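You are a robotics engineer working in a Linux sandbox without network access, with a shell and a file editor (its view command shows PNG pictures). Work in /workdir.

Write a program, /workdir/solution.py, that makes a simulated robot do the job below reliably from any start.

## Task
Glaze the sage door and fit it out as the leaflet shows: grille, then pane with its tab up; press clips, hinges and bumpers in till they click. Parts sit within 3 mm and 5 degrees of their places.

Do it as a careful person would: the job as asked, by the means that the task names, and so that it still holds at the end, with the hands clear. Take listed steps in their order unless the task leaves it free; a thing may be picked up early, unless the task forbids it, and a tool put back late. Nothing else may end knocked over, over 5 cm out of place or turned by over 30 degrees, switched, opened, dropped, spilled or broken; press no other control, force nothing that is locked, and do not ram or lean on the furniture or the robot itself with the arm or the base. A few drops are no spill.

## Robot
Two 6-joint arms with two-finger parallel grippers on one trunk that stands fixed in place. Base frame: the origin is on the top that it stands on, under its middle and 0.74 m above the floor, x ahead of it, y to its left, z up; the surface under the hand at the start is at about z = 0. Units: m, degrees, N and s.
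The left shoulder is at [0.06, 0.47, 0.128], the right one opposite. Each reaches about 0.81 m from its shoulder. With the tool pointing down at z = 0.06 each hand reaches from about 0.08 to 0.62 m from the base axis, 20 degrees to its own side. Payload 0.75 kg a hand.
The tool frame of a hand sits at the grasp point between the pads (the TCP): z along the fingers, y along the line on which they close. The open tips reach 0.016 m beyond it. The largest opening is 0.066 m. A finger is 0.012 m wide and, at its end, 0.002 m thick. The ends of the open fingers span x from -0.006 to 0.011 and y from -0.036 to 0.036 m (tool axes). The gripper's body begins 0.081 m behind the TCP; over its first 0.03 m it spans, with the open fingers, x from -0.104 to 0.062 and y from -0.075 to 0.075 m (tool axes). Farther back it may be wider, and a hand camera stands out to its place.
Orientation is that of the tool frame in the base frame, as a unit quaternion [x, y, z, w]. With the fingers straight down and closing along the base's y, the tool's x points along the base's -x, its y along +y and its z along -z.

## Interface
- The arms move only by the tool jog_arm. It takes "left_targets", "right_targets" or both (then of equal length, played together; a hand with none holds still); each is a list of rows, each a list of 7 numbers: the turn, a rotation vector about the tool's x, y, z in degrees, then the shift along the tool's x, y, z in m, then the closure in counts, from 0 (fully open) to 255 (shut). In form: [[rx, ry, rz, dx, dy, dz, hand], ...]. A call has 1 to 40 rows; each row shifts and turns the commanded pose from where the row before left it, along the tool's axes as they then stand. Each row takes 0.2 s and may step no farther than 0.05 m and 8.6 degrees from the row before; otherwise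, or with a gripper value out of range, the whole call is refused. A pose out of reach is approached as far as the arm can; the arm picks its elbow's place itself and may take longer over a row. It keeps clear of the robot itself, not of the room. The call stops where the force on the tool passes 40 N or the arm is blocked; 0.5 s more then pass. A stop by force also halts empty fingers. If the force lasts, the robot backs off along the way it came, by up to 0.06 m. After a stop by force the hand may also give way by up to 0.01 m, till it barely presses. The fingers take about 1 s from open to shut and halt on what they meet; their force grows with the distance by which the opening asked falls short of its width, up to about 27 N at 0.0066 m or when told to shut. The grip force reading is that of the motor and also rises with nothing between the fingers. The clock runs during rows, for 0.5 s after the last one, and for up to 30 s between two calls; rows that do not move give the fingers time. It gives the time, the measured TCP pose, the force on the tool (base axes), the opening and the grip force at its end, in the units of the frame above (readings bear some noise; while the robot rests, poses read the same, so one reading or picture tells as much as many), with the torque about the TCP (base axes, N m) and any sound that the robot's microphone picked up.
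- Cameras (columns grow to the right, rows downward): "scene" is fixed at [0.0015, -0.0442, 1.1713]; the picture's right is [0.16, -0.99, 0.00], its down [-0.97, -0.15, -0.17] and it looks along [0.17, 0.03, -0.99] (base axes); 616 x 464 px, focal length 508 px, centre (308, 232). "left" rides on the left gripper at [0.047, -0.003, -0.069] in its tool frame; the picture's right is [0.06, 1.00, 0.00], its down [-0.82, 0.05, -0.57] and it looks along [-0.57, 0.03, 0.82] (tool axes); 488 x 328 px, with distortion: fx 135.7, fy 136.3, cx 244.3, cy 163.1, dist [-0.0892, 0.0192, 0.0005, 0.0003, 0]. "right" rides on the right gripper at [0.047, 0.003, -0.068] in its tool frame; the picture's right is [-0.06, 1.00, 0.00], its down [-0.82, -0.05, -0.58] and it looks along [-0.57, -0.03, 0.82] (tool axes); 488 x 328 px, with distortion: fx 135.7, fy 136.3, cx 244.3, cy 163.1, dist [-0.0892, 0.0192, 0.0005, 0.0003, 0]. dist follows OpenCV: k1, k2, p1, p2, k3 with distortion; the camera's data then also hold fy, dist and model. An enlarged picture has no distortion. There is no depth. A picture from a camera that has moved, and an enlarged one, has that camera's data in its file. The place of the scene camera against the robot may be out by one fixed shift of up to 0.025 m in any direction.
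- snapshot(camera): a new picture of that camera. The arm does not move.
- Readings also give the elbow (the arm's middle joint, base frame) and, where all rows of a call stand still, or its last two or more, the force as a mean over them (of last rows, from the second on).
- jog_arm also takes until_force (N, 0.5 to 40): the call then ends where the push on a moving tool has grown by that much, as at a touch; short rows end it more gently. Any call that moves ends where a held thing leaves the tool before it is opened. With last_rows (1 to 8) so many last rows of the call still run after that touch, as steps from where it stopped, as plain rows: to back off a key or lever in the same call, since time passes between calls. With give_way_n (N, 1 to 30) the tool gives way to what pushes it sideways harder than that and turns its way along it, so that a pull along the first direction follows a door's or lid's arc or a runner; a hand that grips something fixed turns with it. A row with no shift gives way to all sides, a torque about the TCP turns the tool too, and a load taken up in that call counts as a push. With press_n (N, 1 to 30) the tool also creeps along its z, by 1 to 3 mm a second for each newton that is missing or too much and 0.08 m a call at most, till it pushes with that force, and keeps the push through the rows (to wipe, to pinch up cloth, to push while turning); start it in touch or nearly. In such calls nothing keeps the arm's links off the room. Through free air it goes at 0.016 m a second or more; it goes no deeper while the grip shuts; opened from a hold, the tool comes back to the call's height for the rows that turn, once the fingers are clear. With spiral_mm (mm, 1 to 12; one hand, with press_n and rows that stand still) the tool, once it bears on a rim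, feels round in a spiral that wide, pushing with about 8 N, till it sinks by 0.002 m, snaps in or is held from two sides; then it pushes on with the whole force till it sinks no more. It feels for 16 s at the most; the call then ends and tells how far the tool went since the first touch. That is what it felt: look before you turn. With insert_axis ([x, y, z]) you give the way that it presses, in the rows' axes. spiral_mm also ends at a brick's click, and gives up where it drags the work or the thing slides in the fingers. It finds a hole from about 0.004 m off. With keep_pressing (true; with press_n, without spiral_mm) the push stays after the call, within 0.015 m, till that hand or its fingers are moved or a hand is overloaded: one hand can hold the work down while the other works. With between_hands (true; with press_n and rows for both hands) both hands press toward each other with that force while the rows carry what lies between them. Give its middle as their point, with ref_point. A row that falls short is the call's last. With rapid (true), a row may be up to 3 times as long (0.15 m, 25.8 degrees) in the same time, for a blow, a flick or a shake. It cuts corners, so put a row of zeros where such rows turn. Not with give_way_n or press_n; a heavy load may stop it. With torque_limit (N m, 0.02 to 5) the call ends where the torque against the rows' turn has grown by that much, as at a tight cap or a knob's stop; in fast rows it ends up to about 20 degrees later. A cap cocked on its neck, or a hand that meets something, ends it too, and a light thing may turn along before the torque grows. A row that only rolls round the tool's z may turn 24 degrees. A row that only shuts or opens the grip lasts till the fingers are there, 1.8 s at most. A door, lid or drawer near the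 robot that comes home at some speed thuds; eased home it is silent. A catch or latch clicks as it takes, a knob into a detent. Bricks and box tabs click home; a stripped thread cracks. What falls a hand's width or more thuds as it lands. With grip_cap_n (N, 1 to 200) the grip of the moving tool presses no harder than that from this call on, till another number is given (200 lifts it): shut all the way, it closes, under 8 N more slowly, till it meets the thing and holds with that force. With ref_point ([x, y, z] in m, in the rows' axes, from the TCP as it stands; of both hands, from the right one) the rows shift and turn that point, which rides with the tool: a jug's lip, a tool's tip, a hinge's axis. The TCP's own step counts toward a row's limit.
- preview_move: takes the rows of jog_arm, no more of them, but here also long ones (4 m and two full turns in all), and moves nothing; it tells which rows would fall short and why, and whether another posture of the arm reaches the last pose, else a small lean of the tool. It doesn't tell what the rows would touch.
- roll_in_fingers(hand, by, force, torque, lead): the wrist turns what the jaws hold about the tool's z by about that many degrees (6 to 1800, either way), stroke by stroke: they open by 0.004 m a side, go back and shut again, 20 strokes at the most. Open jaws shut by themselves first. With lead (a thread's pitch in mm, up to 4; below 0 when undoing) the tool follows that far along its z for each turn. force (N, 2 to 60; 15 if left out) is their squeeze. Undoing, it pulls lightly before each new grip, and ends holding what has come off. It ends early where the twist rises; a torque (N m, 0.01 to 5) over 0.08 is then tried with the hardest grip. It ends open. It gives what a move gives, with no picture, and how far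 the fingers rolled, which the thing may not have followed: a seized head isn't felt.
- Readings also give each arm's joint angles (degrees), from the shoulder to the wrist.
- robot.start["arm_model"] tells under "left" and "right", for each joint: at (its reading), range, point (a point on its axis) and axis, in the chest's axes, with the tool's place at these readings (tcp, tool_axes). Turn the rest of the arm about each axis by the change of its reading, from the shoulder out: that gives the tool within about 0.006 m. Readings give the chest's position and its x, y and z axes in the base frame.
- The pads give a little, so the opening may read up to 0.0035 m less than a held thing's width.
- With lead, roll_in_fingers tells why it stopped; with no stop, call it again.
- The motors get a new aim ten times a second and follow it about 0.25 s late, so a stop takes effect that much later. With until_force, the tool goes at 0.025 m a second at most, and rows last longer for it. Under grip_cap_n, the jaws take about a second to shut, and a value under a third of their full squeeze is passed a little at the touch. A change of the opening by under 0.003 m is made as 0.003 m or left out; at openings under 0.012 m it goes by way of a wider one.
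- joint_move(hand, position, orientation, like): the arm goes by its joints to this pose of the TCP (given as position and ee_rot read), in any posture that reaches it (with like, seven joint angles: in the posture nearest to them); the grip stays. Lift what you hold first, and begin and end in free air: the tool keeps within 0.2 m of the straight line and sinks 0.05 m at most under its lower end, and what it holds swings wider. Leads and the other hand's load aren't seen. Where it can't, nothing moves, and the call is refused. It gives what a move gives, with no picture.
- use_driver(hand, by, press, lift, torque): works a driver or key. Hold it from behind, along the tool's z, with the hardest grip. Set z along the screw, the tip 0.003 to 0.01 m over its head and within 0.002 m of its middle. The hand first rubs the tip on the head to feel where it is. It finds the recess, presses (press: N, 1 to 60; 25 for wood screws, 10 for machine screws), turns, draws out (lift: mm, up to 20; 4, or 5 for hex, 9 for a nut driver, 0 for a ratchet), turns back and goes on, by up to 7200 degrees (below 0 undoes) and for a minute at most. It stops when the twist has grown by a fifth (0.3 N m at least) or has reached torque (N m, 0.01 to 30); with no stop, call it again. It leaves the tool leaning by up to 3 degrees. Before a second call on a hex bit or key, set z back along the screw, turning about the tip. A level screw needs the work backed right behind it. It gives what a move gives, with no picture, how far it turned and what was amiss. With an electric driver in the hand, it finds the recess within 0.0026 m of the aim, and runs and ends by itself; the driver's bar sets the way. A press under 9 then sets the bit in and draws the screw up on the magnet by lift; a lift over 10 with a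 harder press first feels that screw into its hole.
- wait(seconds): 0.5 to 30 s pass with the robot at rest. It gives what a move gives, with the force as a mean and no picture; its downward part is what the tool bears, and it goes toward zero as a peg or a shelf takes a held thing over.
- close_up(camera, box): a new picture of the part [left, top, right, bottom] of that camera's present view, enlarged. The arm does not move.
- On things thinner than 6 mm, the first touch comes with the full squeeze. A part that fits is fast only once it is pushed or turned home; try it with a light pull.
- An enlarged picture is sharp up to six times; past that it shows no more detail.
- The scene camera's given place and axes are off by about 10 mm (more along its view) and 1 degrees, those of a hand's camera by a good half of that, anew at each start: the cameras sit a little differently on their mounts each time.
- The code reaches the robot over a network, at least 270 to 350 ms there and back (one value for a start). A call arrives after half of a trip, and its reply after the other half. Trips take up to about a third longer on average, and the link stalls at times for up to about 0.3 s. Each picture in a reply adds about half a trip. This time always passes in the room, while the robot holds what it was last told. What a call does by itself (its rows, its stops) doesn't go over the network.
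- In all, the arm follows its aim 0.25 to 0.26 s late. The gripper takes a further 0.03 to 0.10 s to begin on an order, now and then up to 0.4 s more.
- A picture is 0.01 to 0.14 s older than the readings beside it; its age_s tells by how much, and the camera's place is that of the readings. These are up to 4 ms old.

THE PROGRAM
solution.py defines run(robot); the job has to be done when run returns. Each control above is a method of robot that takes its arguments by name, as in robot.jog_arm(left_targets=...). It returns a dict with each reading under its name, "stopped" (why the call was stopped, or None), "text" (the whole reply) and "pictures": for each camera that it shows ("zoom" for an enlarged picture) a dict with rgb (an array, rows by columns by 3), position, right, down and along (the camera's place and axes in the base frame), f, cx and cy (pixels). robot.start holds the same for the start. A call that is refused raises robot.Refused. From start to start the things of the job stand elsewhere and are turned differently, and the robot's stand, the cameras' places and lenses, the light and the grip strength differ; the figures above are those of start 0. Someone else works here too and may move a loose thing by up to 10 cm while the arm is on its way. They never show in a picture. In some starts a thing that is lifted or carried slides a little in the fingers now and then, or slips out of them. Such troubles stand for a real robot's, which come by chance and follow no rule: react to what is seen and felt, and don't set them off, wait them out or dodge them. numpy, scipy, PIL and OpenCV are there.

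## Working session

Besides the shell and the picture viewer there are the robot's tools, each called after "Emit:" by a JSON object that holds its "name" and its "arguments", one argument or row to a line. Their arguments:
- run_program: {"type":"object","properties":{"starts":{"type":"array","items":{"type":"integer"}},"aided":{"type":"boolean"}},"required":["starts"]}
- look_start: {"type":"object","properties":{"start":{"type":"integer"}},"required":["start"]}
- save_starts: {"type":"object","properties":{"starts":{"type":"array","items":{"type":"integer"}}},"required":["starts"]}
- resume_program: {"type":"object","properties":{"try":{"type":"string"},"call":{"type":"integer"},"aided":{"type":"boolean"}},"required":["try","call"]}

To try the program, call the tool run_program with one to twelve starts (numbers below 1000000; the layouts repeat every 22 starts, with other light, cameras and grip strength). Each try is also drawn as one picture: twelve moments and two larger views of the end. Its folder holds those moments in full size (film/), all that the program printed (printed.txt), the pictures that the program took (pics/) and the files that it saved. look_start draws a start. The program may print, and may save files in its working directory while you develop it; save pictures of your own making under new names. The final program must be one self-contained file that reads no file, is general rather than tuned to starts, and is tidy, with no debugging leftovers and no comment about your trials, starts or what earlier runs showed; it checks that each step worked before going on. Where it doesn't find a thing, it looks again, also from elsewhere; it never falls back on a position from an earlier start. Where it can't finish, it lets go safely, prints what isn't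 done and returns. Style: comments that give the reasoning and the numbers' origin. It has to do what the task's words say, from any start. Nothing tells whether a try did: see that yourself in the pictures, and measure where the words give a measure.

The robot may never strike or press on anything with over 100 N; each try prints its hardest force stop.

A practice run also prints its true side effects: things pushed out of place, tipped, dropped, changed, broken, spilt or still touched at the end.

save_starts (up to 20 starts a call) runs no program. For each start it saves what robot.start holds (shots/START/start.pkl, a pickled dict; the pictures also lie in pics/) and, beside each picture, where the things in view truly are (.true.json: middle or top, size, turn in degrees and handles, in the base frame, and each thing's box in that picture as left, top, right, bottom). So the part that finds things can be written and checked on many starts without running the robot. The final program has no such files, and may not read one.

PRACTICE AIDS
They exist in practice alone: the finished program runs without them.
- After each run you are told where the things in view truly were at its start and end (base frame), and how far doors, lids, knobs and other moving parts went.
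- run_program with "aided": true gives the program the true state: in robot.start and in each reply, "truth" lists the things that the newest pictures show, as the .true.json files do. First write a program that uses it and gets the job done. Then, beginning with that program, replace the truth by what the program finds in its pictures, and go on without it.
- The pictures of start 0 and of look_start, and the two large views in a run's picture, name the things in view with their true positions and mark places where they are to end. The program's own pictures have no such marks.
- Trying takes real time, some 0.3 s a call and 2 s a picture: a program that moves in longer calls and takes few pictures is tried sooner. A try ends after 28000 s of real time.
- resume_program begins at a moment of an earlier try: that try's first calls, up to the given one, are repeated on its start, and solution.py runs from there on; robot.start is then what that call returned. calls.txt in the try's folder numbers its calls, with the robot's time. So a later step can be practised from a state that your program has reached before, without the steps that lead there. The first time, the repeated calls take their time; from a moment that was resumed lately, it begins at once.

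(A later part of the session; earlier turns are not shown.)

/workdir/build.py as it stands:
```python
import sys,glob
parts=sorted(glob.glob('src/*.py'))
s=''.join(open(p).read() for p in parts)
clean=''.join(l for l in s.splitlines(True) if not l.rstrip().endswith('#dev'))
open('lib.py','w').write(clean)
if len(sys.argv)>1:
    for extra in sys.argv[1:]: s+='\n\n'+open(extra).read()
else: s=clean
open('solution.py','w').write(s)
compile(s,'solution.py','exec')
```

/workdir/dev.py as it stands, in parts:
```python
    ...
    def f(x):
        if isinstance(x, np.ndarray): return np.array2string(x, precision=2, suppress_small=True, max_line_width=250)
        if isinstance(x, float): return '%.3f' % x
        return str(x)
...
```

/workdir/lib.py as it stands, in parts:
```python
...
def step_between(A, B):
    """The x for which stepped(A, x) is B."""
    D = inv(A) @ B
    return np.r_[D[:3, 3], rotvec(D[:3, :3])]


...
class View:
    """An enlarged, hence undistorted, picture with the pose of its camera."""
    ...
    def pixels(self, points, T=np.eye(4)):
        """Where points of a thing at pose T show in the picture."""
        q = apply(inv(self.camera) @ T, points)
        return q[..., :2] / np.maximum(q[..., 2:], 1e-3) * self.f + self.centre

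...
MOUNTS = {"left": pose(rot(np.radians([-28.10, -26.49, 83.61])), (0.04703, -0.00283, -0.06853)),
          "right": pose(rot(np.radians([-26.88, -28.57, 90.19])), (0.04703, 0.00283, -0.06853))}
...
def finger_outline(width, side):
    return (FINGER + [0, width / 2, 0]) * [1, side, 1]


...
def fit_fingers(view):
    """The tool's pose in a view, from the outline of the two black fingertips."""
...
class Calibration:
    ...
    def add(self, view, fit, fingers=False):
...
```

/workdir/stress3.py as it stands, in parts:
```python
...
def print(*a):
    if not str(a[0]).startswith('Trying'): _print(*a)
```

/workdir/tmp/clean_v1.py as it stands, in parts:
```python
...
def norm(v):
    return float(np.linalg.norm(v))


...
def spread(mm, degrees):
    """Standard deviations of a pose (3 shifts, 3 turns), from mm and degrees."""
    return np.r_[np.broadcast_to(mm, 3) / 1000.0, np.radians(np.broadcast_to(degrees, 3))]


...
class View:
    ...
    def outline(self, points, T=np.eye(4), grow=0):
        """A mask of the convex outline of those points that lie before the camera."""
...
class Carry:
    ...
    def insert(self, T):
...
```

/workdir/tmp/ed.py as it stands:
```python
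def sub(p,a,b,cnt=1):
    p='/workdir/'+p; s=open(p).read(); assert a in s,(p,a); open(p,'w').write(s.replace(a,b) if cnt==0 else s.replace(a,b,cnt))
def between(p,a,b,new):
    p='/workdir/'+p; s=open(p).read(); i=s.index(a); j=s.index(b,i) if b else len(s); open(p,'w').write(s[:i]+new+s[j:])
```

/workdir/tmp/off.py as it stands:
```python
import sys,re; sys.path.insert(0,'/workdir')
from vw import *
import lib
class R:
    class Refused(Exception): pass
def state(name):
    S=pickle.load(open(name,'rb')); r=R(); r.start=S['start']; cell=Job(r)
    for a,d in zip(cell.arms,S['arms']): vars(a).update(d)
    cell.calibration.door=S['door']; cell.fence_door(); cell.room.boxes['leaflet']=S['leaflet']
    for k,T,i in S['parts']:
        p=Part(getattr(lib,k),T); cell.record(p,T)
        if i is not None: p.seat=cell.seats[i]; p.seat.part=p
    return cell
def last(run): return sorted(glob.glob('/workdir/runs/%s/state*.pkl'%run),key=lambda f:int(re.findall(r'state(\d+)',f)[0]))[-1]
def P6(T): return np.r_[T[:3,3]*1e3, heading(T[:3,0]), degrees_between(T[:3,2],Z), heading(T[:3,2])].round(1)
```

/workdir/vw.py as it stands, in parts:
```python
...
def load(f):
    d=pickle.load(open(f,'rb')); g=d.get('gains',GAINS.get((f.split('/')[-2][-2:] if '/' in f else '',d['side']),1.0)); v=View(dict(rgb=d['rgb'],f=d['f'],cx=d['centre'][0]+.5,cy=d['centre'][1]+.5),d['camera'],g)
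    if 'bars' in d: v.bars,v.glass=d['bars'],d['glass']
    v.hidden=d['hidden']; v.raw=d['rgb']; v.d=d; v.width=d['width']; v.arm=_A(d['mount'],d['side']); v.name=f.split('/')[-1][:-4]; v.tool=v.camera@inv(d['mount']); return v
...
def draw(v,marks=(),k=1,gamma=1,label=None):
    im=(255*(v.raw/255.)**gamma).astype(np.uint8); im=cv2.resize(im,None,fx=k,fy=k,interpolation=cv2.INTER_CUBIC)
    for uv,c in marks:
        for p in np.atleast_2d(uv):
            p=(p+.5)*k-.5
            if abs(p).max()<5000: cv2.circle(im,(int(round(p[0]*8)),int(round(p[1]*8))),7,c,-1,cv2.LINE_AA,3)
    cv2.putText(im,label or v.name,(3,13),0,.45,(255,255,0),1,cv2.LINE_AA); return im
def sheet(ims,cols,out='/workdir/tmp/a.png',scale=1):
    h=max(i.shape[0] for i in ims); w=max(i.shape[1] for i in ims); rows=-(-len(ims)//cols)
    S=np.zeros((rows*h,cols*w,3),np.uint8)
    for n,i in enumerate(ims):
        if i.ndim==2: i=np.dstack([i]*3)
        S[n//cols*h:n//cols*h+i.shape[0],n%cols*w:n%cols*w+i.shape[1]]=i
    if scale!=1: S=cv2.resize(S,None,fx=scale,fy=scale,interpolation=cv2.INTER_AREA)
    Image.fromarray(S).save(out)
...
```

Emit:
{"name": "run_program", "arguments": {
  "starts": [154,159,161,178,179,180,181,182,183,184,185,186]
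}}

```text
start 154: the program ran to its end; ended at 1860 s after 717 calls; force stops 0; side effects: none; picture: runs/043_start154/film.png
truly, at the start (base frame, m): glazing grille middle [0.427, 0.325, 0.025], turned -13.0 degrees; acrylic pane middle [0.468, 0.496, 0.036], turned -13.0 degrees; glazing clip middle [0.406, -0.212, 0.009], turned -149.0 degrees; glazing clip middle [0.358, -0.326, 0.018], turned 125.0 degrees; glazing clip middle [0.144, -0.337, 0.009], turned -29.0 degrees; glazing clip middle [0.276, -0.511, 0.009], turned -132.0 degrees; press-in hinge middle [0.118, -0.236, 0.014], turned -55.0 degrees; press-in hinge middle [0.293, -0.413, 0.023], turned -46.0 degrees; stem bumper middle [0.178, -0.077, 0.006], turned 175.0 degrees; stem bumper middle [0.254, -0.235, 0.015], turned 174.0 degrees; sage door middle [0.335, -0.005, 0.04], turned -90.0 degrees; fittings board middle [0.321, -0.334, 0.014], turned -90.0 degrees; leaflet middle [0.635, -0.132, 0.133], turned -83.0 degrees
truly, at the end (base frame, m): glazing grille middle [0.335, -0.005, 0.041], turned 90.0 degrees; acrylic pane middle [0.335, -0.005, 0.06], turned 90.0 degrees; glazing clip middle [0.335, -0.129, 0.05], turned -160.0 degrees; glazing clip middle [0.336, 0.12, 0.05], turned 170.0 degrees; glazing clip middle [0.256, -0.004, 0.05], turned 130.0 degrees; glazing clip middle [0.415, -0.005, 0.05], turned 103.0 degrees; press-in hinge middle [0.456, -0.104, 0.057], turned -89.0 degrees; press-in hinge middle [0.457, 0.095, 0.057], turned -90.0 degrees; stem bumper middle [0.232, -0.152, 0.051], turned -140.0 degrees; stem bumper middle [0.233, 0.144, 0.051], turned 33.0 degrees; glazing rest middle [0.448, 0.41, 0.011], turned -103.0 degrees; fittings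 board middle [0.322, -0.334, 0.014], turned -90.0 degrees
All parts are in place. 717 calls 417 s cpu

start 159: the program ran to its end; ended at 3024 s after 1066 calls; force stops 1, the hardest at 41 N; side effects: none; picture: runs/043_start159/film.png
truly, at the start (base frame, m): glazing grille middle [0.355, 0.448, 0.025], turned 25.0 degrees; acrylic pane middle [0.28, 0.606, 0.036], turned 25.0 degrees; glazing clip middle [0.137, -0.048, 0.009], turned 48.0 degrees; glazing clip middle [0.133, -0.272, 0.009], turned 83.0 degrees; glazing clip middle [0.127, -0.317, 0.009], turned 31.0 degrees; glazing clip middle [0.117, -0.203, 0.009], turned 65.0 degrees; press-in hinge middle [0.468, -0.181, 0.015], turned -141.0 degrees; press-in hinge middle [0.258, -0.384, 0.016], turned -86.0 degrees; stem bumper middle [0.314, -0.35, 0.015], turned 89.0 degrees; sage door middle [0.335, 0.095, 0.04], turned -90.0 degrees; fittings board middle [0.319, -0.255, 0.014], turned -84.0 degrees; leaflet middle [0.642, -0.013, 0.133], turned -88.0 degrees
truly, at the end (base frame, m): glazing grille middle [0.335, 0.094, 0.041], turned 90.0 degrees; acrylic pane middle [0.335, 0.095, 0.06], turned 90.0 degrees; glazing clip middle [0.335, -0.03, 0.05], turned 47.0 degrees; glazing clip middle [0.414, 0.094, 0.05], turned -37.0 degrees; glazing clip middle [0.335, 0.219, 0.05], turned -40.0 degrees; glazing clip middle [0.255, 0.094, 0.05], turned -15.0 degrees; press-in hinge middle [0.524, 0.16, 0.034], turned -95.0 degrees; press-in hinge middle [0.456, 0.194, 0.057], turned -90.0 degrees; stem bumper middle [0.232, 0.242, 0.051], turned -163.0 degrees; stem bumper middle [0.232, -0.054, 0.051], turned 164.0 degrees; glazing rest middle [0.314, 0.528,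 0.011], turned -66.0 degrees; fittings board middle [0.319, -0.255, 0.014], turned -84.0 degrees; sage door middle [0.335, 0.094, 0.04], turned -90.0 degrees
GIVEN UP hinge fitting a hinge fails again and again
All parts are in place. 1066 calls 815 s cpu

start 161: the program ran to its end; ended at 4207 s after 1153 calls; force stops 0; side effects: none; picture: runs/043_start161/film.png
truly, at the start (base frame, m): glazing grille middle [0.404, 0.428, 0.025], turned 16.0 degrees; acrylic pane middle [0.355, 0.597, 0.036], turned 16.0 degrees; glazing clip middle [0.131, -0.279, 0.009], turned 54.0 degrees; glazing clip middle [0.463, -0.133, 0.009], turned 9.0 degrees; glazing clip middle [0.347, -0.258, 0.018], turned 165.0 degrees; glazing clip middle [0.163, -0.354, 0.009], turned -158.0 degrees; press-in hinge middle [0.157, -0.153, 0.016], turned -133.0 degrees; press-in hinge middle [0.441, -0.279, 0.023], turned 101.0 degrees; stem bumper middle [0.351, -0.402, 0.006], turned -128.0 degrees; stem bumper middle [0.197, -0.047, 0.018], turned 142.0 degrees; fittings board middle [0.315, -0.24, 0.014], turned -90.0 degrees; glazing rest middle [0.38, 0.512, 0.011], turned -74.0 degrees; sage door middle [0.335, 0.095, 0.04], turned -90.0 degrees
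truly, at the end (base frame, m): glazing grille middle [0.335, 0.094, 0.041], turned 90.0 degrees; acrylic pane middle [0.336, 0.094, 0.06], turned 90.0 degrees; glazing clip middle [0.336, -0.03, 0.05], turned 7.0 degrees; glazing clip middle [0.415, 0.095, 0.05], turned 69.0 degrees; glazing clip middle [0.335, 0.219, 0.05], turned -9.0 degrees; glazing clip middle [0.256, 0.094, 0.05], turned 79.0 degrees; press-in hinge middle [0.3, 0.022, 0.072], turned -20.0 degrees; press-in hinge middle [0.456, 0.195, 0.057], turned -90.0 degrees; stem bumper middle [0.351, -0.402, 0.006], turned -128.0 degrees; stem bumper middle [0.197, -0.047, 0.018], turned 142.0 degrees; fittings board middle [0.314, -0.24, 0.014], turned -90.0 degrees; glazing rest middle [0.38, 0.512, 0.011], turned -74.0 degrees; sage door middle [0.336, 0.095, 0.04], turned -90.0 degrees
) < 6: return call(**k)
                                                 ~~~~^^^^^
  File "solution.py", line 2222, in call
    if r.get('time', 0) > s.cap: s.cap += 300; raise TimeoutError('dev cap')
                                               ^^^^^^^^^^^^^^^^^^^^^^^^^^^^^
TimeoutError: dev cap

Not in place: hinge, bumper, bumper 1153 calls 1924 s cpu

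start 178: the program ran to its end; ended at 2825 s after 1172 calls; force stops 0; side effects: none; picture: runs/043_start178/film.png
truly, at the start (base frame, m): glazing grille middle [0.291, 0.311, 0.025], turned -6.0 degrees; acrylic pane middle [0.309, 0.486, 0.036], turned -6.0 degrees; glazing clip middle [0.263, -0.275, 0.018], turned 104.0 degrees; glazing clip middle [0.121, -0.058, 0.009], turned 164.0 degrees; glazing clip middle [0.462, -0.412, 0.009], turned -5.0 degrees; glazing clip middle [0.133, -0.285, 0.009], turned -139.0 degrees; press-in hinge middle [0.359, -0.274, 0.023], turned 152.0 degrees; press-in hinge middle [0.254, -0.408, 0.023], turned -3.0 degrees; stem bumper middle [0.368, 0.005, 0.018], turned 40.0 degrees; stem bumper middle [0.325, -0.502, 0.006], turned -93.0 degrees; sage door middle [0.335, -0.005, 0.04], turned -90.0 degrees; fittings board middle [0.315, -0.34, 0.014], turned -90.0 degrees; leaflet middle [0.634, 0.054, 0.133], turned -83.0 degrees; glazing rest middle [0.3, 0.398, 0.011], turned -96.0 degrees
truly, at the end (base frame, m): glazing grille middle [0.336, -0.007, 0.041], turned -90.0 degrees; acrylic pane middle [0.335, -0.005, 0.06], turned 90.0 degrees; glazing clip middle [0.256, -0.005, 0.05], turned 58.0 degrees; glazing clip middle [0.336, 0.119, 0.05], turned -92.0 degrees; glazing clip middle [0.415, -0.006, 0.05], turned 169.0 degrees; glazing clip middle [0.335, -0.13, 0.05], turned 1.0 degrees; press-in hinge middle [0.456, -0.106, 0.057], turned -90.0 degrees; press-in hinge middle [0.457, 0.094, 0.057], turned -91.0 degrees; stem bumper middle [0.232, -0.153, 0.051], turned -102.0 degrees; stem bumper middle [0.691, -0.249, 0.007], turned -121.0 degrees; glazing rest middle [0.3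, 0.398, 0.011], turned -96.0 degrees; fittings board middle [0.315, -0.34, 0.014], turned -90.0 degrees
GIVEN UP bumper a bumper is nowhere to be seen
All parts are in place. 1172 calls 506 s cpu

start 179: the program ran to its end; ended at 1977 s after 780 calls; force stops 0; side effects: none; picture: runs/043_start179/film.png
truly, at the start (base frame, m): glazing grille middle [0.384, 0.417, 0.025], turned 11.0 degrees; acrylic pane middle [0.35, 0.59, 0.036], turned 11.0 degrees; glazing clip middle [0.203, -0.406, 0.009], turned 45.0 degrees; glazing clip middle [0.14, -0.248, 0.009], turned -102.0 degrees; glazing clip middle [0.357, -0.119, 0.009], turned 51.0 degrees; glazing clip middle [0.424, -0.265, 0.018], turned 60.0 degrees; press-in hinge middle [0.333, -0.319, 0.023], turned -117.0 degrees; press-in hinge middle [0.155, -0.157, 0.015], turned 88.0 degrees; stem bumper middle [0.14, -0.217, 0.006], turned -96.0 degrees; sage door middle [0.335, 0.095, 0.04], turned -90.0 degrees; fittings board middle [0.315, -0.24, 0.014], turned -90.0 degrees; leaflet middle [0.643, 0.154, 0.133], turned -88.0 degrees
truly, at the end (base frame, m): glazing grille middle [0.334, 0.096, 0.041], turned 90.0 degrees; acrylic pane middle [0.336, 0.095, 0.06], turned 90.0 degrees; glazing clip middle [0.415, 0.096, 0.05], turned -44.0 degrees; glazing clip middle [0.335, 0.22, 0.05], turned -106.0 degrees; glazing clip middle [0.256, 0.096, 0.05], turned -52.0 degrees; glazing clip middle [0.335, -0.029, 0.05], turned -118.0 degrees; press-in hinge middle [0.456, 0.196, 0.057], turned -90.0 degrees; press-in hinge middle [0.456, -0.004, 0.057], turned -90.0 degrees; stem bumper middle [0.233, -0.052, 0.051], turned -18.0 degrees; stem bumper middle [0.232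, 0.244, 0.051], turned 0.0 degrees; glazing rest middle [0.367, 0.503, 0.011], turned -79.0 degrees; fittings board middle [0.314, -0.242, 0.014], turned -90.0 degrees; sage door middle [0.335, 0.096, 0.04], turned -90.0 degrees
All parts are in place. 780 calls 456 s cpu

start 180: the program ran to its end; ended at 4208 s after 1581 calls; force stops 0; side effects: none; picture: runs/043_start180/film.png
truly, at the start (base frame, m): glazing grille middle [0.32, 0.485, 0.025], turned -1.0 degrees; acrylic pane middle [0.323, 0.661, 0.036], turned -1.0 degrees; glazing clip middle [0.078, -0.057, 0.009], turned -137.0 degrees; glazing clip middle [0.084, -0.123, 0.009], turned 169.0 degrees; glazing clip middle [0.091, -0.228, 0.009], turned -116.0 degrees; glazing clip middle [0.18, -0.198, 0.018], turned 108.0 degrees; press-in hinge middle [0.217, -0.409, 0.014], turned 134.0 degrees; press-in hinge middle [0.466, -0.143, 0.014], turned 6.0 degrees; sage door middle [0.285, 0.145, 0.04], turned -90.0 degrees; fittings board middle [0.265, -0.19, 0.014], turned -90.0 degrees; leaflet middle [0.581, 0.189, 0.133], turned -93.0 degrees
truly, at the end (base frame, m): glazing grille middle [0.284, 0.145, 0.041], turned 90.0 degrees; acrylic pane middle [0.285, 0.145, 0.06], turned 90.0 degrees; glazing clip middle [0.364, 0.146, 0.05], turned 133.0 degrees; glazing clip middle [0.205, 0.145, 0.05], turned -126.0 degrees; glazing clip middle [0.285, 0.021, 0.05], turned -50.0 degrees; glazing clip middle [0.284, 0.27, 0.05], turned -25.0 degrees; press-in hinge middle [0.406, 0.046, 0.057], turned -90.0 degrees; press-in hinge middle [0.405, 0.246, 0.057], turned -89.0 degrees; glazing rest middle [0.322, 0.573, 0.011], turned -91.0 degrees; sage door middle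 [0.284, 0.145, 0.04], turned -90.0 degrees; leaflet middle [0.581, 0.189, 0.133], turned -93.0 degrees
GIVEN UP bumper fitting a bumper fails again and again
) < 6: return call(**k)
                                                 ~~~~^^^^^
  File "solution.py", line 2222, in call
    if r.get('time', 0) > s.cap: s.cap += 300; raise TimeoutError('dev cap')
                                               ^^^^^^^^^^^^^^^^^^^^^^^^^^^^^
TimeoutError: dev cap

Not in place: bumper 1581 calls 405 s cpu

start 181: the program ran to its end; ended at 1859 s after 713 calls; force stops 0; side effects: none; picture: runs/043_start181/film.png
truly, at the start (base frame, m): glazing grille middle [0.355, 0.447, 0.025], turned 25.0 degrees; acrylic pane middle [0.28, 0.606, 0.036], turned 25.0 degrees; glazing clip middle [0.137, -0.048, 0.009], turned 48.0 degrees; glazing clip middle [0.133, -0.272, 0.009], turned 83.0 degrees; glazing clip middle [0.127, -0.317, 0.009], turned 31.0 degrees; glazing clip middle [0.117, -0.203, 0.009], turned 65.0 degrees; press-in hinge middle [0.468, -0.181, 0.015], turned -141.0 degrees; press-in hinge middle [0.258, -0.384, 0.016], turned -86.0 degrees; stem bumper middle [0.314, -0.351, 0.015], turned 89.0 degrees; sage door middle [0.335, 0.095, 0.04], turned -90.0 degrees; fittings board middle [0.318, -0.256, 0.014], turned -84.0 degrees; leaflet middle [0.642, -0.013, 0.133], turned -88.0 degrees
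truly, at the end (base frame, m): glazing grille middle [0.335, 0.094, 0.041], turned 90.0 degrees; acrylic pane middle [0.335, 0.094, 0.06], turned 90.0 degrees; glazing clip middle [0.414, 0.094, 0.05], turned -27.0 degrees; glazing clip middle [0.255, 0.095, 0.05], turned 57.0 degrees; glazing clip middle [0.334, -0.03, 0.05], turned -164.0 degrees; glazing clip middle [0.335, 0.219, 0.05], turned -86.0 degrees; press-in hinge middle [0.456, 0.194, 0.057], turned -90.0 degrees; press-in hinge middle [0.455, -0.006, 0.057], turned -90.0 degrees; stem bumper middle [0.232, 0.243, 0.051], turned 127.0 degrees; stem bumper middle [0.208, -0.051, 0.02], turned -149.0 degrees; glazing rest middle [0.318, 0.527, 0.011], turned -65.0 degrees; fittings board middle [0.318, -0.256, 0.014], turned -84.0 degrees; sage door middle [0.335, 0.094, 0.04], turned -90.0 degrees
GIVEN UP bumper fitting a bumper fails again and again
All parts are in place. 713 calls 388 s cpu

start 182: the program ran to its end; ended at 799 s after 311 calls; force stops 0; side effects: none; picture: runs/043_start182/film.png
truly, at the start (base frame, m): glazing grille middle [0.351, 0.322, 0.025], turned 6.0 degrees; acrylic pane middle [0.334, 0.497, 0.036], turned 6.0 degrees; glazing clip middle [0.353, -0.456, 0.009], turned 113.0 degrees; glazing clip middle [0.141, -0.339, 0.009], turned 26.0 degrees; glazing clip middle [0.3, -0.237, 0.018], turned -14.0 degrees; glazing clip middle [0.225, -0.479, 0.009], turned -80.0 degrees; press-in hinge middle [0.45, -0.351, 0.016], turned 105.0 degrees; press-in hinge middle [0.098, -0.174, 0.014], turned -163.0 degrees; stem bumper middle [0.353, -0.112, 0.018], turned 114.0 degrees; stem bumper middle [0.027, -0.217, 0.006], turned 123.0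 degrees; sage door middle [0.335, -0.005, 0.04], turned -90.0 degrees; fittings board middle [0.315, -0.34, 0.014], turned -90.0 degrees; leaflet middle [0.64, -0.051, 0.133], turned -83.0 degrees
truly, at the end (base frame, m): glazing grille middle [0.351, 0.322, 0.025], turned 6.0 degrees; acrylic pane middle [0.334, 0.497, 0.036], turned 6.0 degrees; glazing clip middle [0.353, -0.456, 0.009], turned 113.0 degrees; glazing clip middle [0.141, -0.339, 0.009], turned 26.0 degrees; glazing clip middle [0.3, -0.237, 0.018], turned -14.0 degrees; glazing clip middle [0.225, -0.479, 0.009], turned -80.0 degrees; press-in hinge middle [0.45, -0.351, 0.016], turned 105.0 degrees; press-in hinge middle [0.098, -0.174, 0.014], turned -163.0 degrees; stem bumper middle [0.356, -0.116, 0.018], turned -72.0 degrees; stem bumper middle [0.027, -0.217, 0.006], turned 123.0 degrees; glazing rest middle [0.342, 0.409, 0.011], turned -84.0 degrees; fittings board middle [0.315, -0.34, 0.014], turned -90.0 degrees
y", line 2299, in _persist3
    try: return _persist(s, what, step, *a, until=until)
                ~~~~~~~~^^^^^^^^^^^^^^^^^^^^^^^^^^^^^^^^
  File "solution.py", line 1223, in persist
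    raise DeadEnd(f"{what} fails again and again")
<run_path>.DeadEnd: clearing the opening fails again and again

Not in place: grille, pane, clip, clip, clip, clip, hinge, hinge, bumper, bumper 311 calls 141 s cpu

start 183: the program ran to its end; ended at 3926 s after 1227 calls; force stops 0; side effects: none; picture: runs/043_start183/film.png
truly, at the start (base frame, m): glazing grille middle [0.404, 0.428, 0.025], turned 16.0 degrees; acrylic pane middle [0.356, 0.597, 0.036], turned 16.0 degrees; glazing clip middle [0.131, -0.279, 0.009], turned 54.0 degrees; glazing clip middle [0.463, -0.133, 0.009], turned 9.0 degrees; glazing clip middle [0.347, -0.258, 0.018], turned 165.0 degrees; glazing clip middle [0.163, -0.354, 0.009], turned -158.0 degrees; press-in hinge middle [0.157, -0.153, 0.016], turned -133.0 degrees; press-in hinge middle [0.441, -0.279, 0.023], turned 101.0 degrees; stem bumper middle [0.351, -0.402, 0.006], turned -128.0 degrees; stem bumper middle [0.197, -0.048, 0.018], turned 142.0 degrees; sage door middle [0.335, 0.095, 0.04], turned -90.0 degrees; fittings board middle [0.315, -0.24, 0.014], turned -90.0 degrees; leaflet middle [0.625, 0.049, 0.133], turned -87.0 degrees
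truly, at the end (base frame, m): glazing grille middle [0.336, 0.095, 0.041], turned 90.0 degrees; acrylic pane middle [0.336, 0.094, 0.06], turned 90.0 degrees; glazing clip middle [0.256, 0.095, 0.05], turned -121.0 degrees; glazing clip middle [0.336, -0.029, 0.05], turned -170.0 degrees; glazing clip middle [0.415, 0.096, 0.05], turned 3.0 degrees; glazing clip middle [0.335, 0.22, 0.05], turned 49.0 degrees; press-in hinge middle [0.525, 0.191, 0.045], turned -87.0 degrees; press-in hinge middle [0.457, -0.004, 0.057], turned -90.0 degrees; stem bumper middle [0.665, -0.266, 0.007], turned 70.0 degrees; stem bumper middle [0.233, -0.053, 0.051], turned 79.0 degrees; glazing rest middle [0.38, 0.512, 0.011], turned -74.0 degrees; fittings board middle [0.314, -0.24, 0.014], turned -90.0 degrees; sage door middle [0.336, 0.095, 0.04], turned -90.0 degrees
GIVEN UP hinge a hinge is nowhere to be seen
GIVEN UP bumper a bumper is nowhere to be seen
All parts are in place. 1227 calls 1223 s cpu

start 184: the program ran to its end; ended at 3310 s after 1309 calls; force stops 0; side effects: none; picture: runs/043_start184/film.png
truly, at the start (base frame, m): glazing grille middle [0.238, 0.218, 0.025], turned -18.0 degrees; acrylic pane middle [0.291, 0.385, 0.036], turned -18.0 degrees; glazing clip middle [0.117, -0.151, 0.009], turned -121.0 degrees; glazing clip middle [0.189, -0.317, 0.009], turned -21.0 degrees; glazing clip middle [0.311, -0.557, 0.009], turned 113.0 degrees; glazing clip middle [0.223, -0.603, 0.009], turned 30.0 degrees; press-in hinge middle [0.033, -0.291, 0.014], turned 54.0 degrees; press-in hinge middle [0.386, -0.482, 0.023], turned -178.0 degrees; stem bumper middle [0.232, -0.361, 0.015], turned 170.0 degrees; fittings board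 middle [0.315, -0.44, 0.014], turned -90.0 degrees; glazing rest middle [0.265, 0.301, 0.011], turned -108.0 degrees; sage door middle [0.335, -0.105, 0.04], turned -90.0 degrees; leaflet middle [0.643, -0.118, 0.133], turned -82.0 degrees
truly, at the end (base frame, m): glazing grille middle [0.336, -0.104, 0.041], turned 90.0 degrees; acrylic pane middle [0.336, -0.104, 0.06], turned 91.0 degrees; glazing clip middle [0.336, -0.229, 0.05], turned 110.0 degrees; glazing clip middle [0.256, -0.105, 0.05], turned 92.0 degrees; glazing clip middle [0.415, -0.104, 0.05], turned 115.0 degrees; glazing clip middle [0.335, 0.02, 0.05], turned -105.0 degrees; press-in hinge middle [0.457, -0.204, 0.057], turned -90.0 degrees; press-in hinge middle [0.456, -0.004, 0.057], turned -90.0 degrees; stem bumper middle [0.15, -0.407, 0.006], turned -99.0 degrees; stem bumper middle [0.232, 0.043, 0.051], turned -69.0 degrees; fittings board middle [0.318, -0.439, 0.014], turned -90.0 degrees; glazing rest middle [0.265, 0.301, 0.011], turned -108.0 degrees; sage door middle [0.336, -0.104, 0.04], turned -90.0 degrees
GIVEN UP bumper fitting a bumper fails again and again
All parts are in place. 1309 calls 594 s cpu

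start 185: the program ran to its end; ended at 31 s after 23 calls; force stops 0; side effects: none; picture: runs/043_start185/film.png
truly, at the start (base frame, m): glazing grille middle [0.319, 0.396, 0.025], turned -18.0 degrees; acrylic pane middle [0.373, 0.563, 0.036], turned -18.0 degrees; glazing clip middle [0.462, -0.225, 0.009], turned -4.0 degrees; glazing clip middle [0.156, -0.203, 0.009], turned 61.0 degrees; glazing clip middle [0.304, -0.408, 0.009], turned 23.0 degrees; glazing clip middle [0.153, -0.156, 0.009], turned -123.0 degrees; press-in hinge middle [0.37, -0.395, 0.016], turned 0.0 degrees; press-in hinge middle [0.481, -0.362, 0.014], turned -76.0 degrees; stem bumper middle [0.062, -0.172, 0.006], turned -53.0 degrees; stem bumper middle [0.311, -0.243, 0.016], turned -70.0 degrees; sage door middle [0.335, 0.045, 0.04], turned -90.0 degrees; fittings board middle [0.315, -0.29, 0.014], turned -90.0 degrees; leaflet middle [0.613, 0.058, 0.133], turned -90.0 degrees
truly, at the end (base frame, m): glazing grille middle [0.319, 0.396, 0.025], turned -18.0 degrees; acrylic pane middle [0.373, 0.563, 0.036], turned -18.0 degrees; glazing clip middle [0.462, -0.225, 0.009], turned -4.0 degrees; glazing clip middle [0.156, -0.203, 0.009], turned 61.0 degrees; glazing clip middle [0.304, -0.408, 0.009], turned 23.0 degrees; glazing clip middle [0.153, -0.156, 0.009], turned -123.0 degrees; press-in hinge middle [0.37, -0.395, 0.016], turned 0.0 degrees; press-in hinge middle [0.481, -0.362, 0.014], turned -76.0 degrees; stem bumper middle [0.062, -0.172, 0.006], turned -53.0 degrees; stem bumper middle [0.311, -0.243, 0.016], turned -70.0 degrees; glazing rest middle [0.346, 0.48, 0.011], turned -108.0 degrees; fittings board middle [0.315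, -0.29, 0.014], turned -90.0 degrees
^^^^^^^^^^^^^^^^^^^^^^^^^^^^^^^
  File "solution.py", line 1217, in persist
    step(*arguments)
    ~~~~^^^^^^^^^^^^
  File "solution.py", line 1268, in measure_fingers
    raise DeadEnd(f"the {arm.side} camera doesn't show its fingers")
<run_path>.DeadEnd: the left camera doesn't show its fingers

Not in place: grille, pane, clip, clip, clip, clip, hinge, hinge, bumper, bumper 23 calls 1 s cpu

start 186: the program ran to its end; ended at 1671 s after 689 calls; force stops 0; side effects: none; picture: runs/043_start186/film.png
truly, at the start (base frame, m): glazing grille middle [0.333, 0.209, 0.025], turned -9.0 degrees; acrylic pane middle [0.361, 0.383, 0.036], turned -9.0 degrees; glazing clip middle [0.418, -0.556, 0.009], turned -115.0 degrees; glazing clip middle [0.297, -0.369, 0.018], turned 13.0 degrees; glazing clip middle [0.13, -0.187, 0.009], turned -26.0 degrees; glazing clip middle [0.338, -0.513, 0.018], turned 38.0 degrees; press-in hinge middle [0.447, -0.411, 0.025], turned 40.0 degrees; press-in hinge middle [0.256, -0.619, 0.014], turned 25.0 degrees; stem bumper middle [0.166, -0.606, 0.006], turned -18.0 degrees; glazing rest middle [0.347, 0.296, 0.011], turned -99.0 degrees; fittings board middle [0.315, -0.44, 0.014], turned -90.0 degrees; sage door middle [0.335, -0.105, 0.04], turned -90.0 degrees
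truly, at the end (base frame, m): glazing grille middle [0.335, -0.106, 0.041], turned 90.0 degrees; acrylic pane middle [0.336, -0.106, 0.06], turned 90.0 degrees; glazing clip middle [0.256, -0.106, 0.05], turned 65.0 degrees; glazing clip middle [0.415, -0.106, 0.05], turned 16.0 degrees; glazing clip middle [0.335, 0.019, 0.05], turned -131.0 degrees; glazing clip middle [0.336, -0.23, 0.05], turned 167.0 degrees; press-in hinge middle [0.456, -0.206, 0.057], turned -90.0 degrees; press-in hinge middle [0.456, -0.006, 0.057], turned -90.0 degrees; stem bumper middle [0.232, 0.042, 0.051], turned 22.0 degrees; stem bumper middle [0.233, -0.254, 0.051], turned -107.0 degrees; fittings board middle [0.314, -0.438, 0.014], turned -90.0 degrees; glazing rest middle [0.347, 0.296, 0.011], turned -99.0 degrees; sage door middle [0.335, -0.106, 0.04], turned -90.0 degrees
All parts are in place. 689 calls 273 s cpu
```

```bash
cd /workdir; cat src/f_calibration.py; cat runs/043_start185/mycalls.txt | cut -c1-200 | head -12; ls runs/043_start185/pics/*.png | head -20; python3 - <<'E'
from PIL import Image
import glob
ps=sorted(glob.glob('/workdir/runs/043_start185/pics/*zoom.png'))[:9]
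S=Image.new('RGB',(3*420,3*282))
for i,p in enumerate(ps): S.paste(Image.open(p).resize((420,282)),((i%3)*420,(i//3)*282))
S.save('/workdir/tmp/a.png')
E
```

```text
# ---------------------------------------------------------------- calibration

def darkness(view):
    return -60 * np.log(view.rgb.max(2) + 15)


def fit_fingers(view):
    """The tool's pose in a view, from the outline of the two black fingertips."""
    edges = []
    for side in (-1, 1):
        corners = finger_outline(view.width, side)[::side]
        edges += [line(a, b, 0.0008 if norm(a - b) < 0.02 else 0.002) for a, b in zip(corners, corners[1:])]
    edges = np.vstack(edges)
    edges = edges[edges[:, 2] > -0.004]
    tool = view.camera @ inv(view.arm.mount())
    view.hidden[:] = 0
    # The mount may be 15 mm off, so first try a grid of shifts for the best contrast across the outline.
    along = view.pixels(edges[:, :3] + 1e-4 * edges[:, 3:], tool) - view.pixels(edges[:, :3], tool)
    inward = 7 * along[:, ::-1] * [1, -1] / np.linalg.norm(along, axis=1, keepdims=True)
    shifts = np.mgrid[-8:9, -8:9, -8:9].reshape(3, -1).T * 0.002
    uv = view.pixels(edges[:, :3] + shifts[:, None], tool)
    dark = darkness(view)
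    contrast = np.clip(view.sample(dark, uv + inward) - view.sample(dark, uv - inward), -40, 40) * view.shows(uv)
    start = tool @ shift(shifts[contrast.sum(1).argmax()])
    return fit_edges([view], lambda eye: edges, start, spread(10, 1), (10, 6, 4, 2, 1.5), darkness, 3, tool)


class Calibration:
    """Finds both arms' errors and the door's place by least squares over all sightings of the
    door and of the fingers. Near the door that leaves about 0.3 mm and 0.1 degrees."""

    def __init__(self, arms, door):
        self.arms, self.door = arms, door
        self.sightings = []

    def add(self, view, fit, fingers=False):
        # The model is not exact, which limits how much one sighting may count.
        floor = spread(0.05, 0.1) if fingers else spread(0.3, 0.08)
        covariance = np.linalg.inv(fit.information + np.diag(1 / spread(100, 30) ** 2)) * 4 + np.diag(floor ** 2)
        self.sightings.append((view.arm, view.q, view.implied, inv(view.camera) @ fit.T,
                               np.linalg.inv(covariance), fingers))
        for _ in range(3):
            self.improve()

    def improve(self):
        size = len(ERRORS)
        errors = np.concatenate([arm.errors for arm in self.arms])
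        information = np.diag(np.r_[np.tile(1 / ERRORS ** 2, 2), 1, 1, 1])
        pull = np.r_[-errors / np.tile(ERRORS, 2) ** 2, 0, 0, 0]
        for arm, q, implied, seen, weight, fingers in self.sightings:
            deviation, effects = arm.deviation(q)
            tool = deviation @ arm.unbiased(implied)
            camera = tool @ arm.mount()
            thing = camera @ seen
            mount = np.zeros((6, 6))
            mount[:3, :3] = mount[3:, 3:] = tool[:3, :3]
            mount[:3, 3:] = np.cross(camera[:3, 3], tool[:3, :3].T).T
            effects = np.c_[effects * (not fingers), mount]
            effects[:3] += np.cross(effects[3:].T, thing[:3, 3]).T
            J = np.zeros((6, 2 * size + 3))
            first = self.arms.index(arm) * size
            J[:, first:first + size] = effects
            if not fingers:
                J[:, -3:] = -np.eye(6)[:, [0, 1, 5]]
            J = np.kron(np.eye(2), thing[:3, :3].T) @ J
            miss = step_between(thing, tool if fingers else self.door)
            weight = weight / (1 + miss @ weight @ miss / 25)       # a wrong sighting counts little
            information += J.T @ weight @ J
            pull += J.T @ weight @ miss
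        change = np.linalg.solve(information, pull)
        for k, arm in enumerate(self.arms):
            arm.errors = arm.errors + change[k * size:(k + 1) * size]
        self.door = shift(change[-3], change[-2], 0) @ self.door @ pose(rot(Z * change[-1]))
1 jog_arm {'left_targets': 21} t=4.9 p=[0.3439, 0.471, 0.2331] F=[1.8, -0.1, 1.5] w=0.0661 g=0.1 stop=None {"left joints allow a turn about the tool's z of": [170.0, -170.0]}
2 jog_arm {'left_targets': 1} t=6.3 p=[0.3439, 0.4706, 0.233] F=[1.4, 0.8, 0.3] w=0.034 g=0.1 stop=None {'left_mean force': [1.68, 0.02, 0.92], 'right_mean force': [-0.11, -0.43, -0.43], "left joints 
3 close_up {'camera': 'left', 'box': [199, 110, 289, 170]} 
4 jog_arm {'left_targets': 1} t=8.0 p=[0.3438, 0.4706, 0.233] F=[1.3, 0.3, 0.2] w=0.0121 g=0.2 stop=None {'left_mean force': [1.54, 0.04, 1.11], 'right_mean force': [-0.21, -0.32, -0.31], "left joints
5 close_up {'camera': 'left', 'box': [203, 112, 285, 167]} 
6 jog_arm {'left_targets': 1} t=10.1 p=[0.3434, 0.4709, 0.2329] F=[1.8, 0.4, 0.8] w=0.0655 g=0.0 stop=None {'left_mean force': [1.42, 0.25, 0.51], 'right_mean force': [-0.09, -0.5, -0.37], "left joint
7 close_up {'camera': 'left', 'box': [174, 100, 314, 194]} 
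8 jog_arm {'left_targets': 6} t=12.6 p=[0.2722, 0.4707, 0.2345] F=[0.4, 0.4, -0.2] w=0.0655 g=0.1 stop=None {"left joints allow a turn about the tool's z of": [170.0, -170.0]}
9 jog_arm {'left_targets': 1} t=14.0 p=[0.2722, 0.4707, 0.2345] F=[0.1, 0.3, -0.1] w=0.0337 g=0.0 stop=None {'left_mean force': [0.2, 0.45, -0.05], 'right_mean force': [0.09, -0.18, 0.05], "left joint
10 close_up {'camera': 'left', 'box': [199, 110, 289, 170]} 
11 jog_arm {'left_targets': 1} t=15.7 p=[0.2722, 0.4706, 0.2345] F=[-1.0, 0.5, -1.5] w=0.0115 g=0.1 stop=None {'left_mean force': [-0.57, 0.03, -0.42], 'right_mean force': [-0.1, -0.4, -0.11], "left j
12 close_up {'camera': 'left', 'box': [203, 112, 285, 167]} 
runs/043_start185/pics/000_left.png
runs/043_start185/pics/000_right.png
runs/043_start185/pics/000_scene.png
runs/043_start185/pics/004_zoom.png
runs/043_start185/pics/006_zoom.png
runs/043_start185/pics/008_zoom.png
runs/043_start185/pics/012_zoom.png
runs/043_start185/pics/014_zoom.png
runs/043_start185/pics/017_zoom.png
runs/043_start185/pics/020_zoom.png
runs/043_start185/pics/023_zoom.png
runs/043_start185/pics/025_zoom.png
```

View /workdir/tmp/a.png

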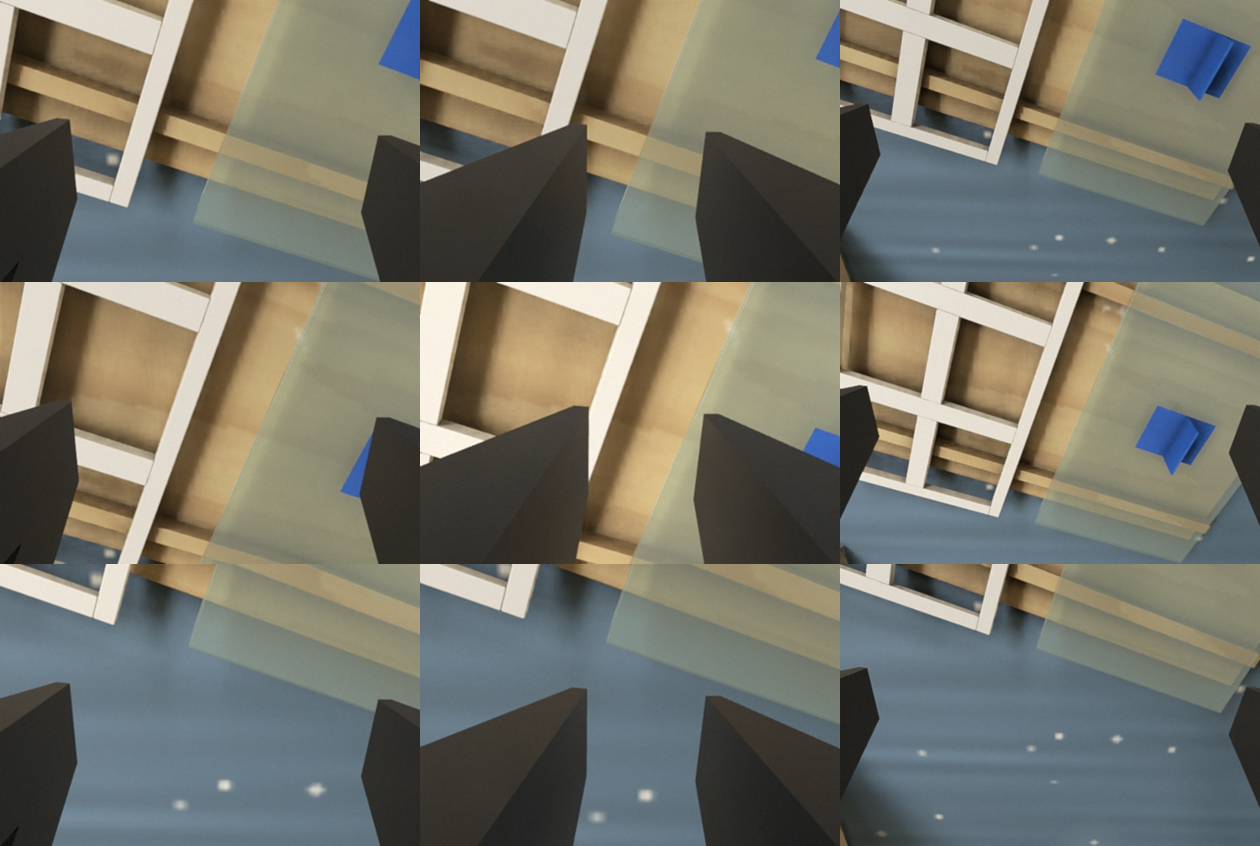

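```bash
cd /workdir; cat runs/043_start185/pics/004_zoom.json; cat > tmp/t_fing.py <<'E'
from off import *
import json,inspect,time
import lib
class A:
    side='left'
    def __init__(s,side): s.m=MOUNTS[side]
    def mount(s): return s.m
def views(run,side='left'):
    out=[]
    for p in sorted(glob.glob('/workdir/runs/%s/pics/*zoom.png'%run))[:9]:
        j=json.load(open(p[:-3]+'json')); j['rgb']=np.array(Image.open(p))[...,:3]
        out.append(j)
    return out
if __name__=='__main__':
  js=views('043_start185'); ims=[]
  for j,w in zip(js,[.034,.0121,.0655]*3):
    print({k:j[k] for k in j if k in('f','cx','cy')},end=' ')
    v=View(j,MOUNTS['left'].copy()); v.arm=A('left'); v.width=w; v.name=''
    t=time.time(); f=fit_fingers(v); print(round(f.share,2),f.count,(step_between(np.eye(4),f.T)*[1e3,1e3,1e3,57,57,57]).round(1),round(time.time()-t,2))
    ims.append(draw(v,[(v.pixels(finger_outline(w,s),f.T),(255,0,0)) for s in (-1,1)],label=' '))
  sheet(ims,3,scale=.8)
E
python3 build.py; cd tmp; python3 t_fing.py; sed -i 's/np.mgrid\[-8:9, -8:9, -8:9\]/np.mgrid[-14:15, -14:15, -14:15]/' ../lib.py; python3 t_fing.py
```

```text
{"position": [0.297, 0.4694, 0.3019], "right": [-0.0585, 0.998, -0.0248], "down": [0.8201, 0.0622, 0.5688], "along": [0.5692, 0.013, -0.8221], "f": 718.0, "cx": 245.8, "cy": 288.8, "age_s": 0.034}{'f': 718.0, 'cx': 245.8, 'cy': 288.8} 0.28 17 [-5.3 10.3  9.6  0.  -0.  -0.3] 0.07
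{'f': 790.6, 'cx': 245.7, 'cy': 303.8} 0.59 34 [  8.8   0.8 -17.   -0.3  -0.6   0.3] 0.05
{'f': 453.1, 'cx': 245.1, 'cy': 220.4} 0.44 26 [ 1.9  9.1 -6.  -0.2 -0.1  0.2] 0.05
{'f': 718.0, 'cx': 245.8, 'cy': 288.8} 0.65 30 [ 10.    0.6 -20.   -0.1   0.   -0.2] 0.04
{'f': 790.6, 'cx': 245.7, 'cy': 303.8} 0.56 33 [  7.7   0.5 -14.5   0.2  -0.1  -0.7] 0.05
{'f': 453.1, 'cx': 245.1, 'cy': 220.4} 0.46 27 [ 0.8 10.4 -4.4 -0.1 -0.2  0.1] 0.05
{'f': 718.0, 'cx': 245.8, 'cy': 288.8} 0.37 22 [ 3.7 -3.1 -5.1  0.  -0.2 -0.5] 0.05
{'f': 790.6, 'cx': 245.7, 'cy': 303.8} 0.56 33 [  8.6   0.4 -16.4   0.1  -0.1  -0.7] 0.05
{'f': 453.1, 'cx': 245.1, 'cy': 220.4} 0.47 29 [ 0.  -7.8 -3.9  0.5  0.1 -0.3] 0.05
{'f': 718.0, 'cx': 245.8, 'cy': 288.8} 0.93 42 [ 10.5   0.5 -21.1   0.1   0.   -0.3] 0.26
{'f': 790.6, 'cx': 245.7, 'cy': 303.8} 0.79 45 [  9.9   0.5 -19.6  -0.3  -0.3  -0.3] 0.16
{'f': 453.1, 'cx': 245.1, 'cy': 220.4} 0.96 43 [ 10.5   0.5 -21.5   0.2   0.2  -0.3] 0.18
{'f': 718.0, 'cx': 245.8, 'cy': 288.8} 0.89 40 [ 10.    0.5 -20.4  -0.1   0.3  -0.7] 0.16
{'f': 790.6, 'cx': 245.7, 'cy': 303.8} 0.81 46 [  9.2   0.5 -18.1  -0.   -0.1  -0.2] 0.2
{'f': 453.1, 'cx': 245.1, 'cy': 220.4} 0.98 44 [ 10.7   0.4 -21.8   0.    0.1  -0.4] 0.17
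{'f': 718.0, 'cx': 245.8, 'cy': 288.8} 0.93 42 [ 10.5   0.4 -21.1  -0.   -0.   -0.3] 0.18
{'f': 790.6, 'cx': 245.7, 'cy': 303.8} 0.88 50 [ 10.    0.5 -19.9  -0.1  -0.1  -0.3] 0.17
{'f': 453.1, 'cx': 245.1, 'cy': 220.4} 0.98 44 [ 10.7   0.5 -21.8   0.2   0.3  -0.3] 0.18
```

```bash
cd /workdir; cat > tmp/t_mounts.py <<'E'
from off import *
rows=[];seen=set()
for d in sorted(glob.glob('/workdir/runs/0[234]*_start*')):
    n=d.split('start')[-1]
    fs=glob.glob(d+'/state*.pkl')
    if not fs or n in seen: continue
    try: S=pickle.load(open(fs[0],'rb'))
    except Exception: continue
    seen.add(n)
    for a in S['arms']:
        if len(a['errors'])==21: rows.append(np.r_[MOUNTS[a['side']][:3,:3].T@a['errors'][15:18]*1e3,np.degrees(a['errors'][18:]),np.degrees(a['errors'][:6]),a['errors'][10:13]*1e3,int(n)])
R=np.array(rows); print(len(R)); print('mean',R.mean(0)); print('sd',R.std(0)); print('max',abs(R).max(0))
print(R[np.argsort(-abs(R[:,2]))[:10]][:,[0,1,2,-1]])
E
cd tmp; python3 t_mounts.py
```

```text
226
mean [  0.12  -0.14  -1.29   0.05  -0.09   0.03   0.07   0.04  -0.06  -0.22  -0.03  -0.12   0.     0.    -0.57 105.4 ]
sd [ 3.4   3.11  6.51  0.34  0.35  0.34  0.58  0.29  0.33  2.18  1.13  2.3   1.58  1.28  0.71 48.15]
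max [ 11.18  10.45  20.98   1.01   1.01   1.12   1.83   1.11   0.87   5.26   2.73   5.31   4.59   2.31   3.89 186.  ]
[[ -0.35  -2.24  20.98 165.  ]
 [ -2.52  -0.28  15.34  27.  ]
 [  1.39   3.62 -14.86  30.  ]
 [  7.18  -3.1   14.46 178.  ]
 [ -0.81   3.7  -14.41  78.  ]
 [  1.91   4.34 -14.35 183.  ]
 [  3.99   0.11 -14.32 136.  ]
 [ -7.     4.35 -14.26 186.  ]
 [ -0.61  -3.95 -14.21  71.  ]
 [ -0.42   4.38 -14.2   85.  ]]
```

```bash
cd /workdir; python3 - <<'E'
import sys; sys.path.insert(0,'tmp')
from ed import *
sub('src/f_calibration.py','''    # The mount may be 15 mm off, so first try a grid of shifts for the best contrast across the outline.
''','''    # The camera may sit 16 mm off across its view and twice that along it, five times the usual.
    # So first try a grid of shifts for the best contrast across the outline.
''')
sub('src/f_calibration.py','''np.mgrid[-8:9, -8:9, -8:9].reshape(3, -1).T * 0.002
''','''np.mgrid[-8:9, -8:9, -16:17].reshape(3, -1).T * 0.002 @ view.arm.mount()[:3, :3].T
''')
sub('src/f_calibration.py',"start, spread(10, 1), (10, 6, 4, 2, 1.5)","start, spread(15, 1), (10, 6, 4, 2, 1.5)")
E
python3 build.py; cd tmp; python3 t_fing.py; cat > t_fing2.py <<'E'
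from t_fing import *
import clean_v1 as old
for d in sorted(glob.glob('/workdir/runs/04[0-3]*_start*')):
    js=views(d.split('/')[-1]); out=[]
    for k,(j,w) in enumerate(zip(js,[.034,.012,.0657]*2)):
        side='left' if k<3 else 'right'
        if (j['position'][1]>0)!=(side=='left'): continue
        r=[]
        for F in (old.fit_fingers,fit_fingers):
            v=View(j,MOUNTS[side].copy()); v.arm=A(side); v.width=w; f=F(v); r.append(f)
        if r[1].share<.75 or r[0].share<.75 or norm(r[0].T[:3,3]-r[1].T[:3,3])>.001: out.append((k,round(r[0].share,2),round(r[1].share,2),round(1e3*norm(r[0].T[:3,3]-r[1].T[:3,3]),1)))
    if out: print(d[-12:],out)
E
python3 t_fing2.py
```

```text
{'f': 718.0, 'cx': 245.8, 'cy': 288.8} 0.3 18 [-5.4 10.3  9.9 -0.  -0.  -0.2] 0.12
{'f': 790.6, 'cx': 245.7, 'cy': 303.8} 0.81 46 [  9.9   0.5 -19.6  -0.3  -0.3  -0.3] 0.08
{'f': 453.1, 'cx': 245.1, 'cy': 220.4} 0.93 42 [ 10.5   0.5 -21.4   0.2   0.2  -0.3] 0.09
{'f': 718.0, 'cx': 245.8, 'cy': 288.8} 0.36 22 [-13.7  13.1  19.8  -0.2  -0.2   0.1] 0.09
{'f': 790.6, 'cx': 245.7, 'cy': 303.8} 0.37 25 [-4.7  5.1 13.7  0.1 -0.3 -0.2] 0.08
{'f': 453.1, 'cx': 245.1, 'cy': 220.4} 1.0 45 [ 10.7   0.4 -21.8   0.    0.1  -0.4] 0.08
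{'f': 718.0, 'cx': 245.8, 'cy': 288.8} 0.38 21 [ 4.6 -2.6 -7.6 -0.2 -0.1 -0.2] 0.08
{'f': 790.6, 'cx': 245.7, 'cy': 303.8} 0.89 51 [ 10.    0.5 -19.9  -0.1  -0.1  -0.3] 0.08
{'f': 453.1, 'cx': 245.1, 'cy': 220.4} 0.98 44 [ 10.7   0.5 -21.8   0.2   0.3  -0.3] 0.07
040_start145 [(3, 0.41, 0.97, 14.8)]
040_start148 [(4, 0.69, 0.98, 4.4)]
040_start153 [(0, 0.88, 0.49, 16.9), (1, 0.8, 0.51, 10.3)]
041_start155 [(0, 0.61, 0.62, 0.0), (1, 0.89, 0.51, 43.5), (5, 1.0, 0.79, 2.9)]
041_start157 [(0, 0.98, 0.44, 40.7)]
041_start165 [(0, 0.53, 0.91, 3.6), (3, 0.46, 0.92, 4.9), (5, 0.53, 0.84, 5.7)]
042_start167 [(2, 0.75, 0.97, 2.1)]
042_start168 [(3, 0.42, 0.94, 3.3), (5, 0.4, 0.96, 23.9)]
042_start170 [(1, 0.73, 0.67, 1.6)]
042_start175 [(0, 0.65, 0.64, 0.0)]
043_start181 [(0, 0.82, 0.42, 24.5), (1, 0.83, 0.4, 13.8)]
043_start183 [(5, 0.97, 0.78, 3.8)]
043_start185 [(0, 0.28, 0.3, 0.3), (1, 0.65, 0.77, 0.8), (2, 0.44, 0.93, 19.7)]
043_start186 [(0, 0.93, 0.35, 29.2)]
```

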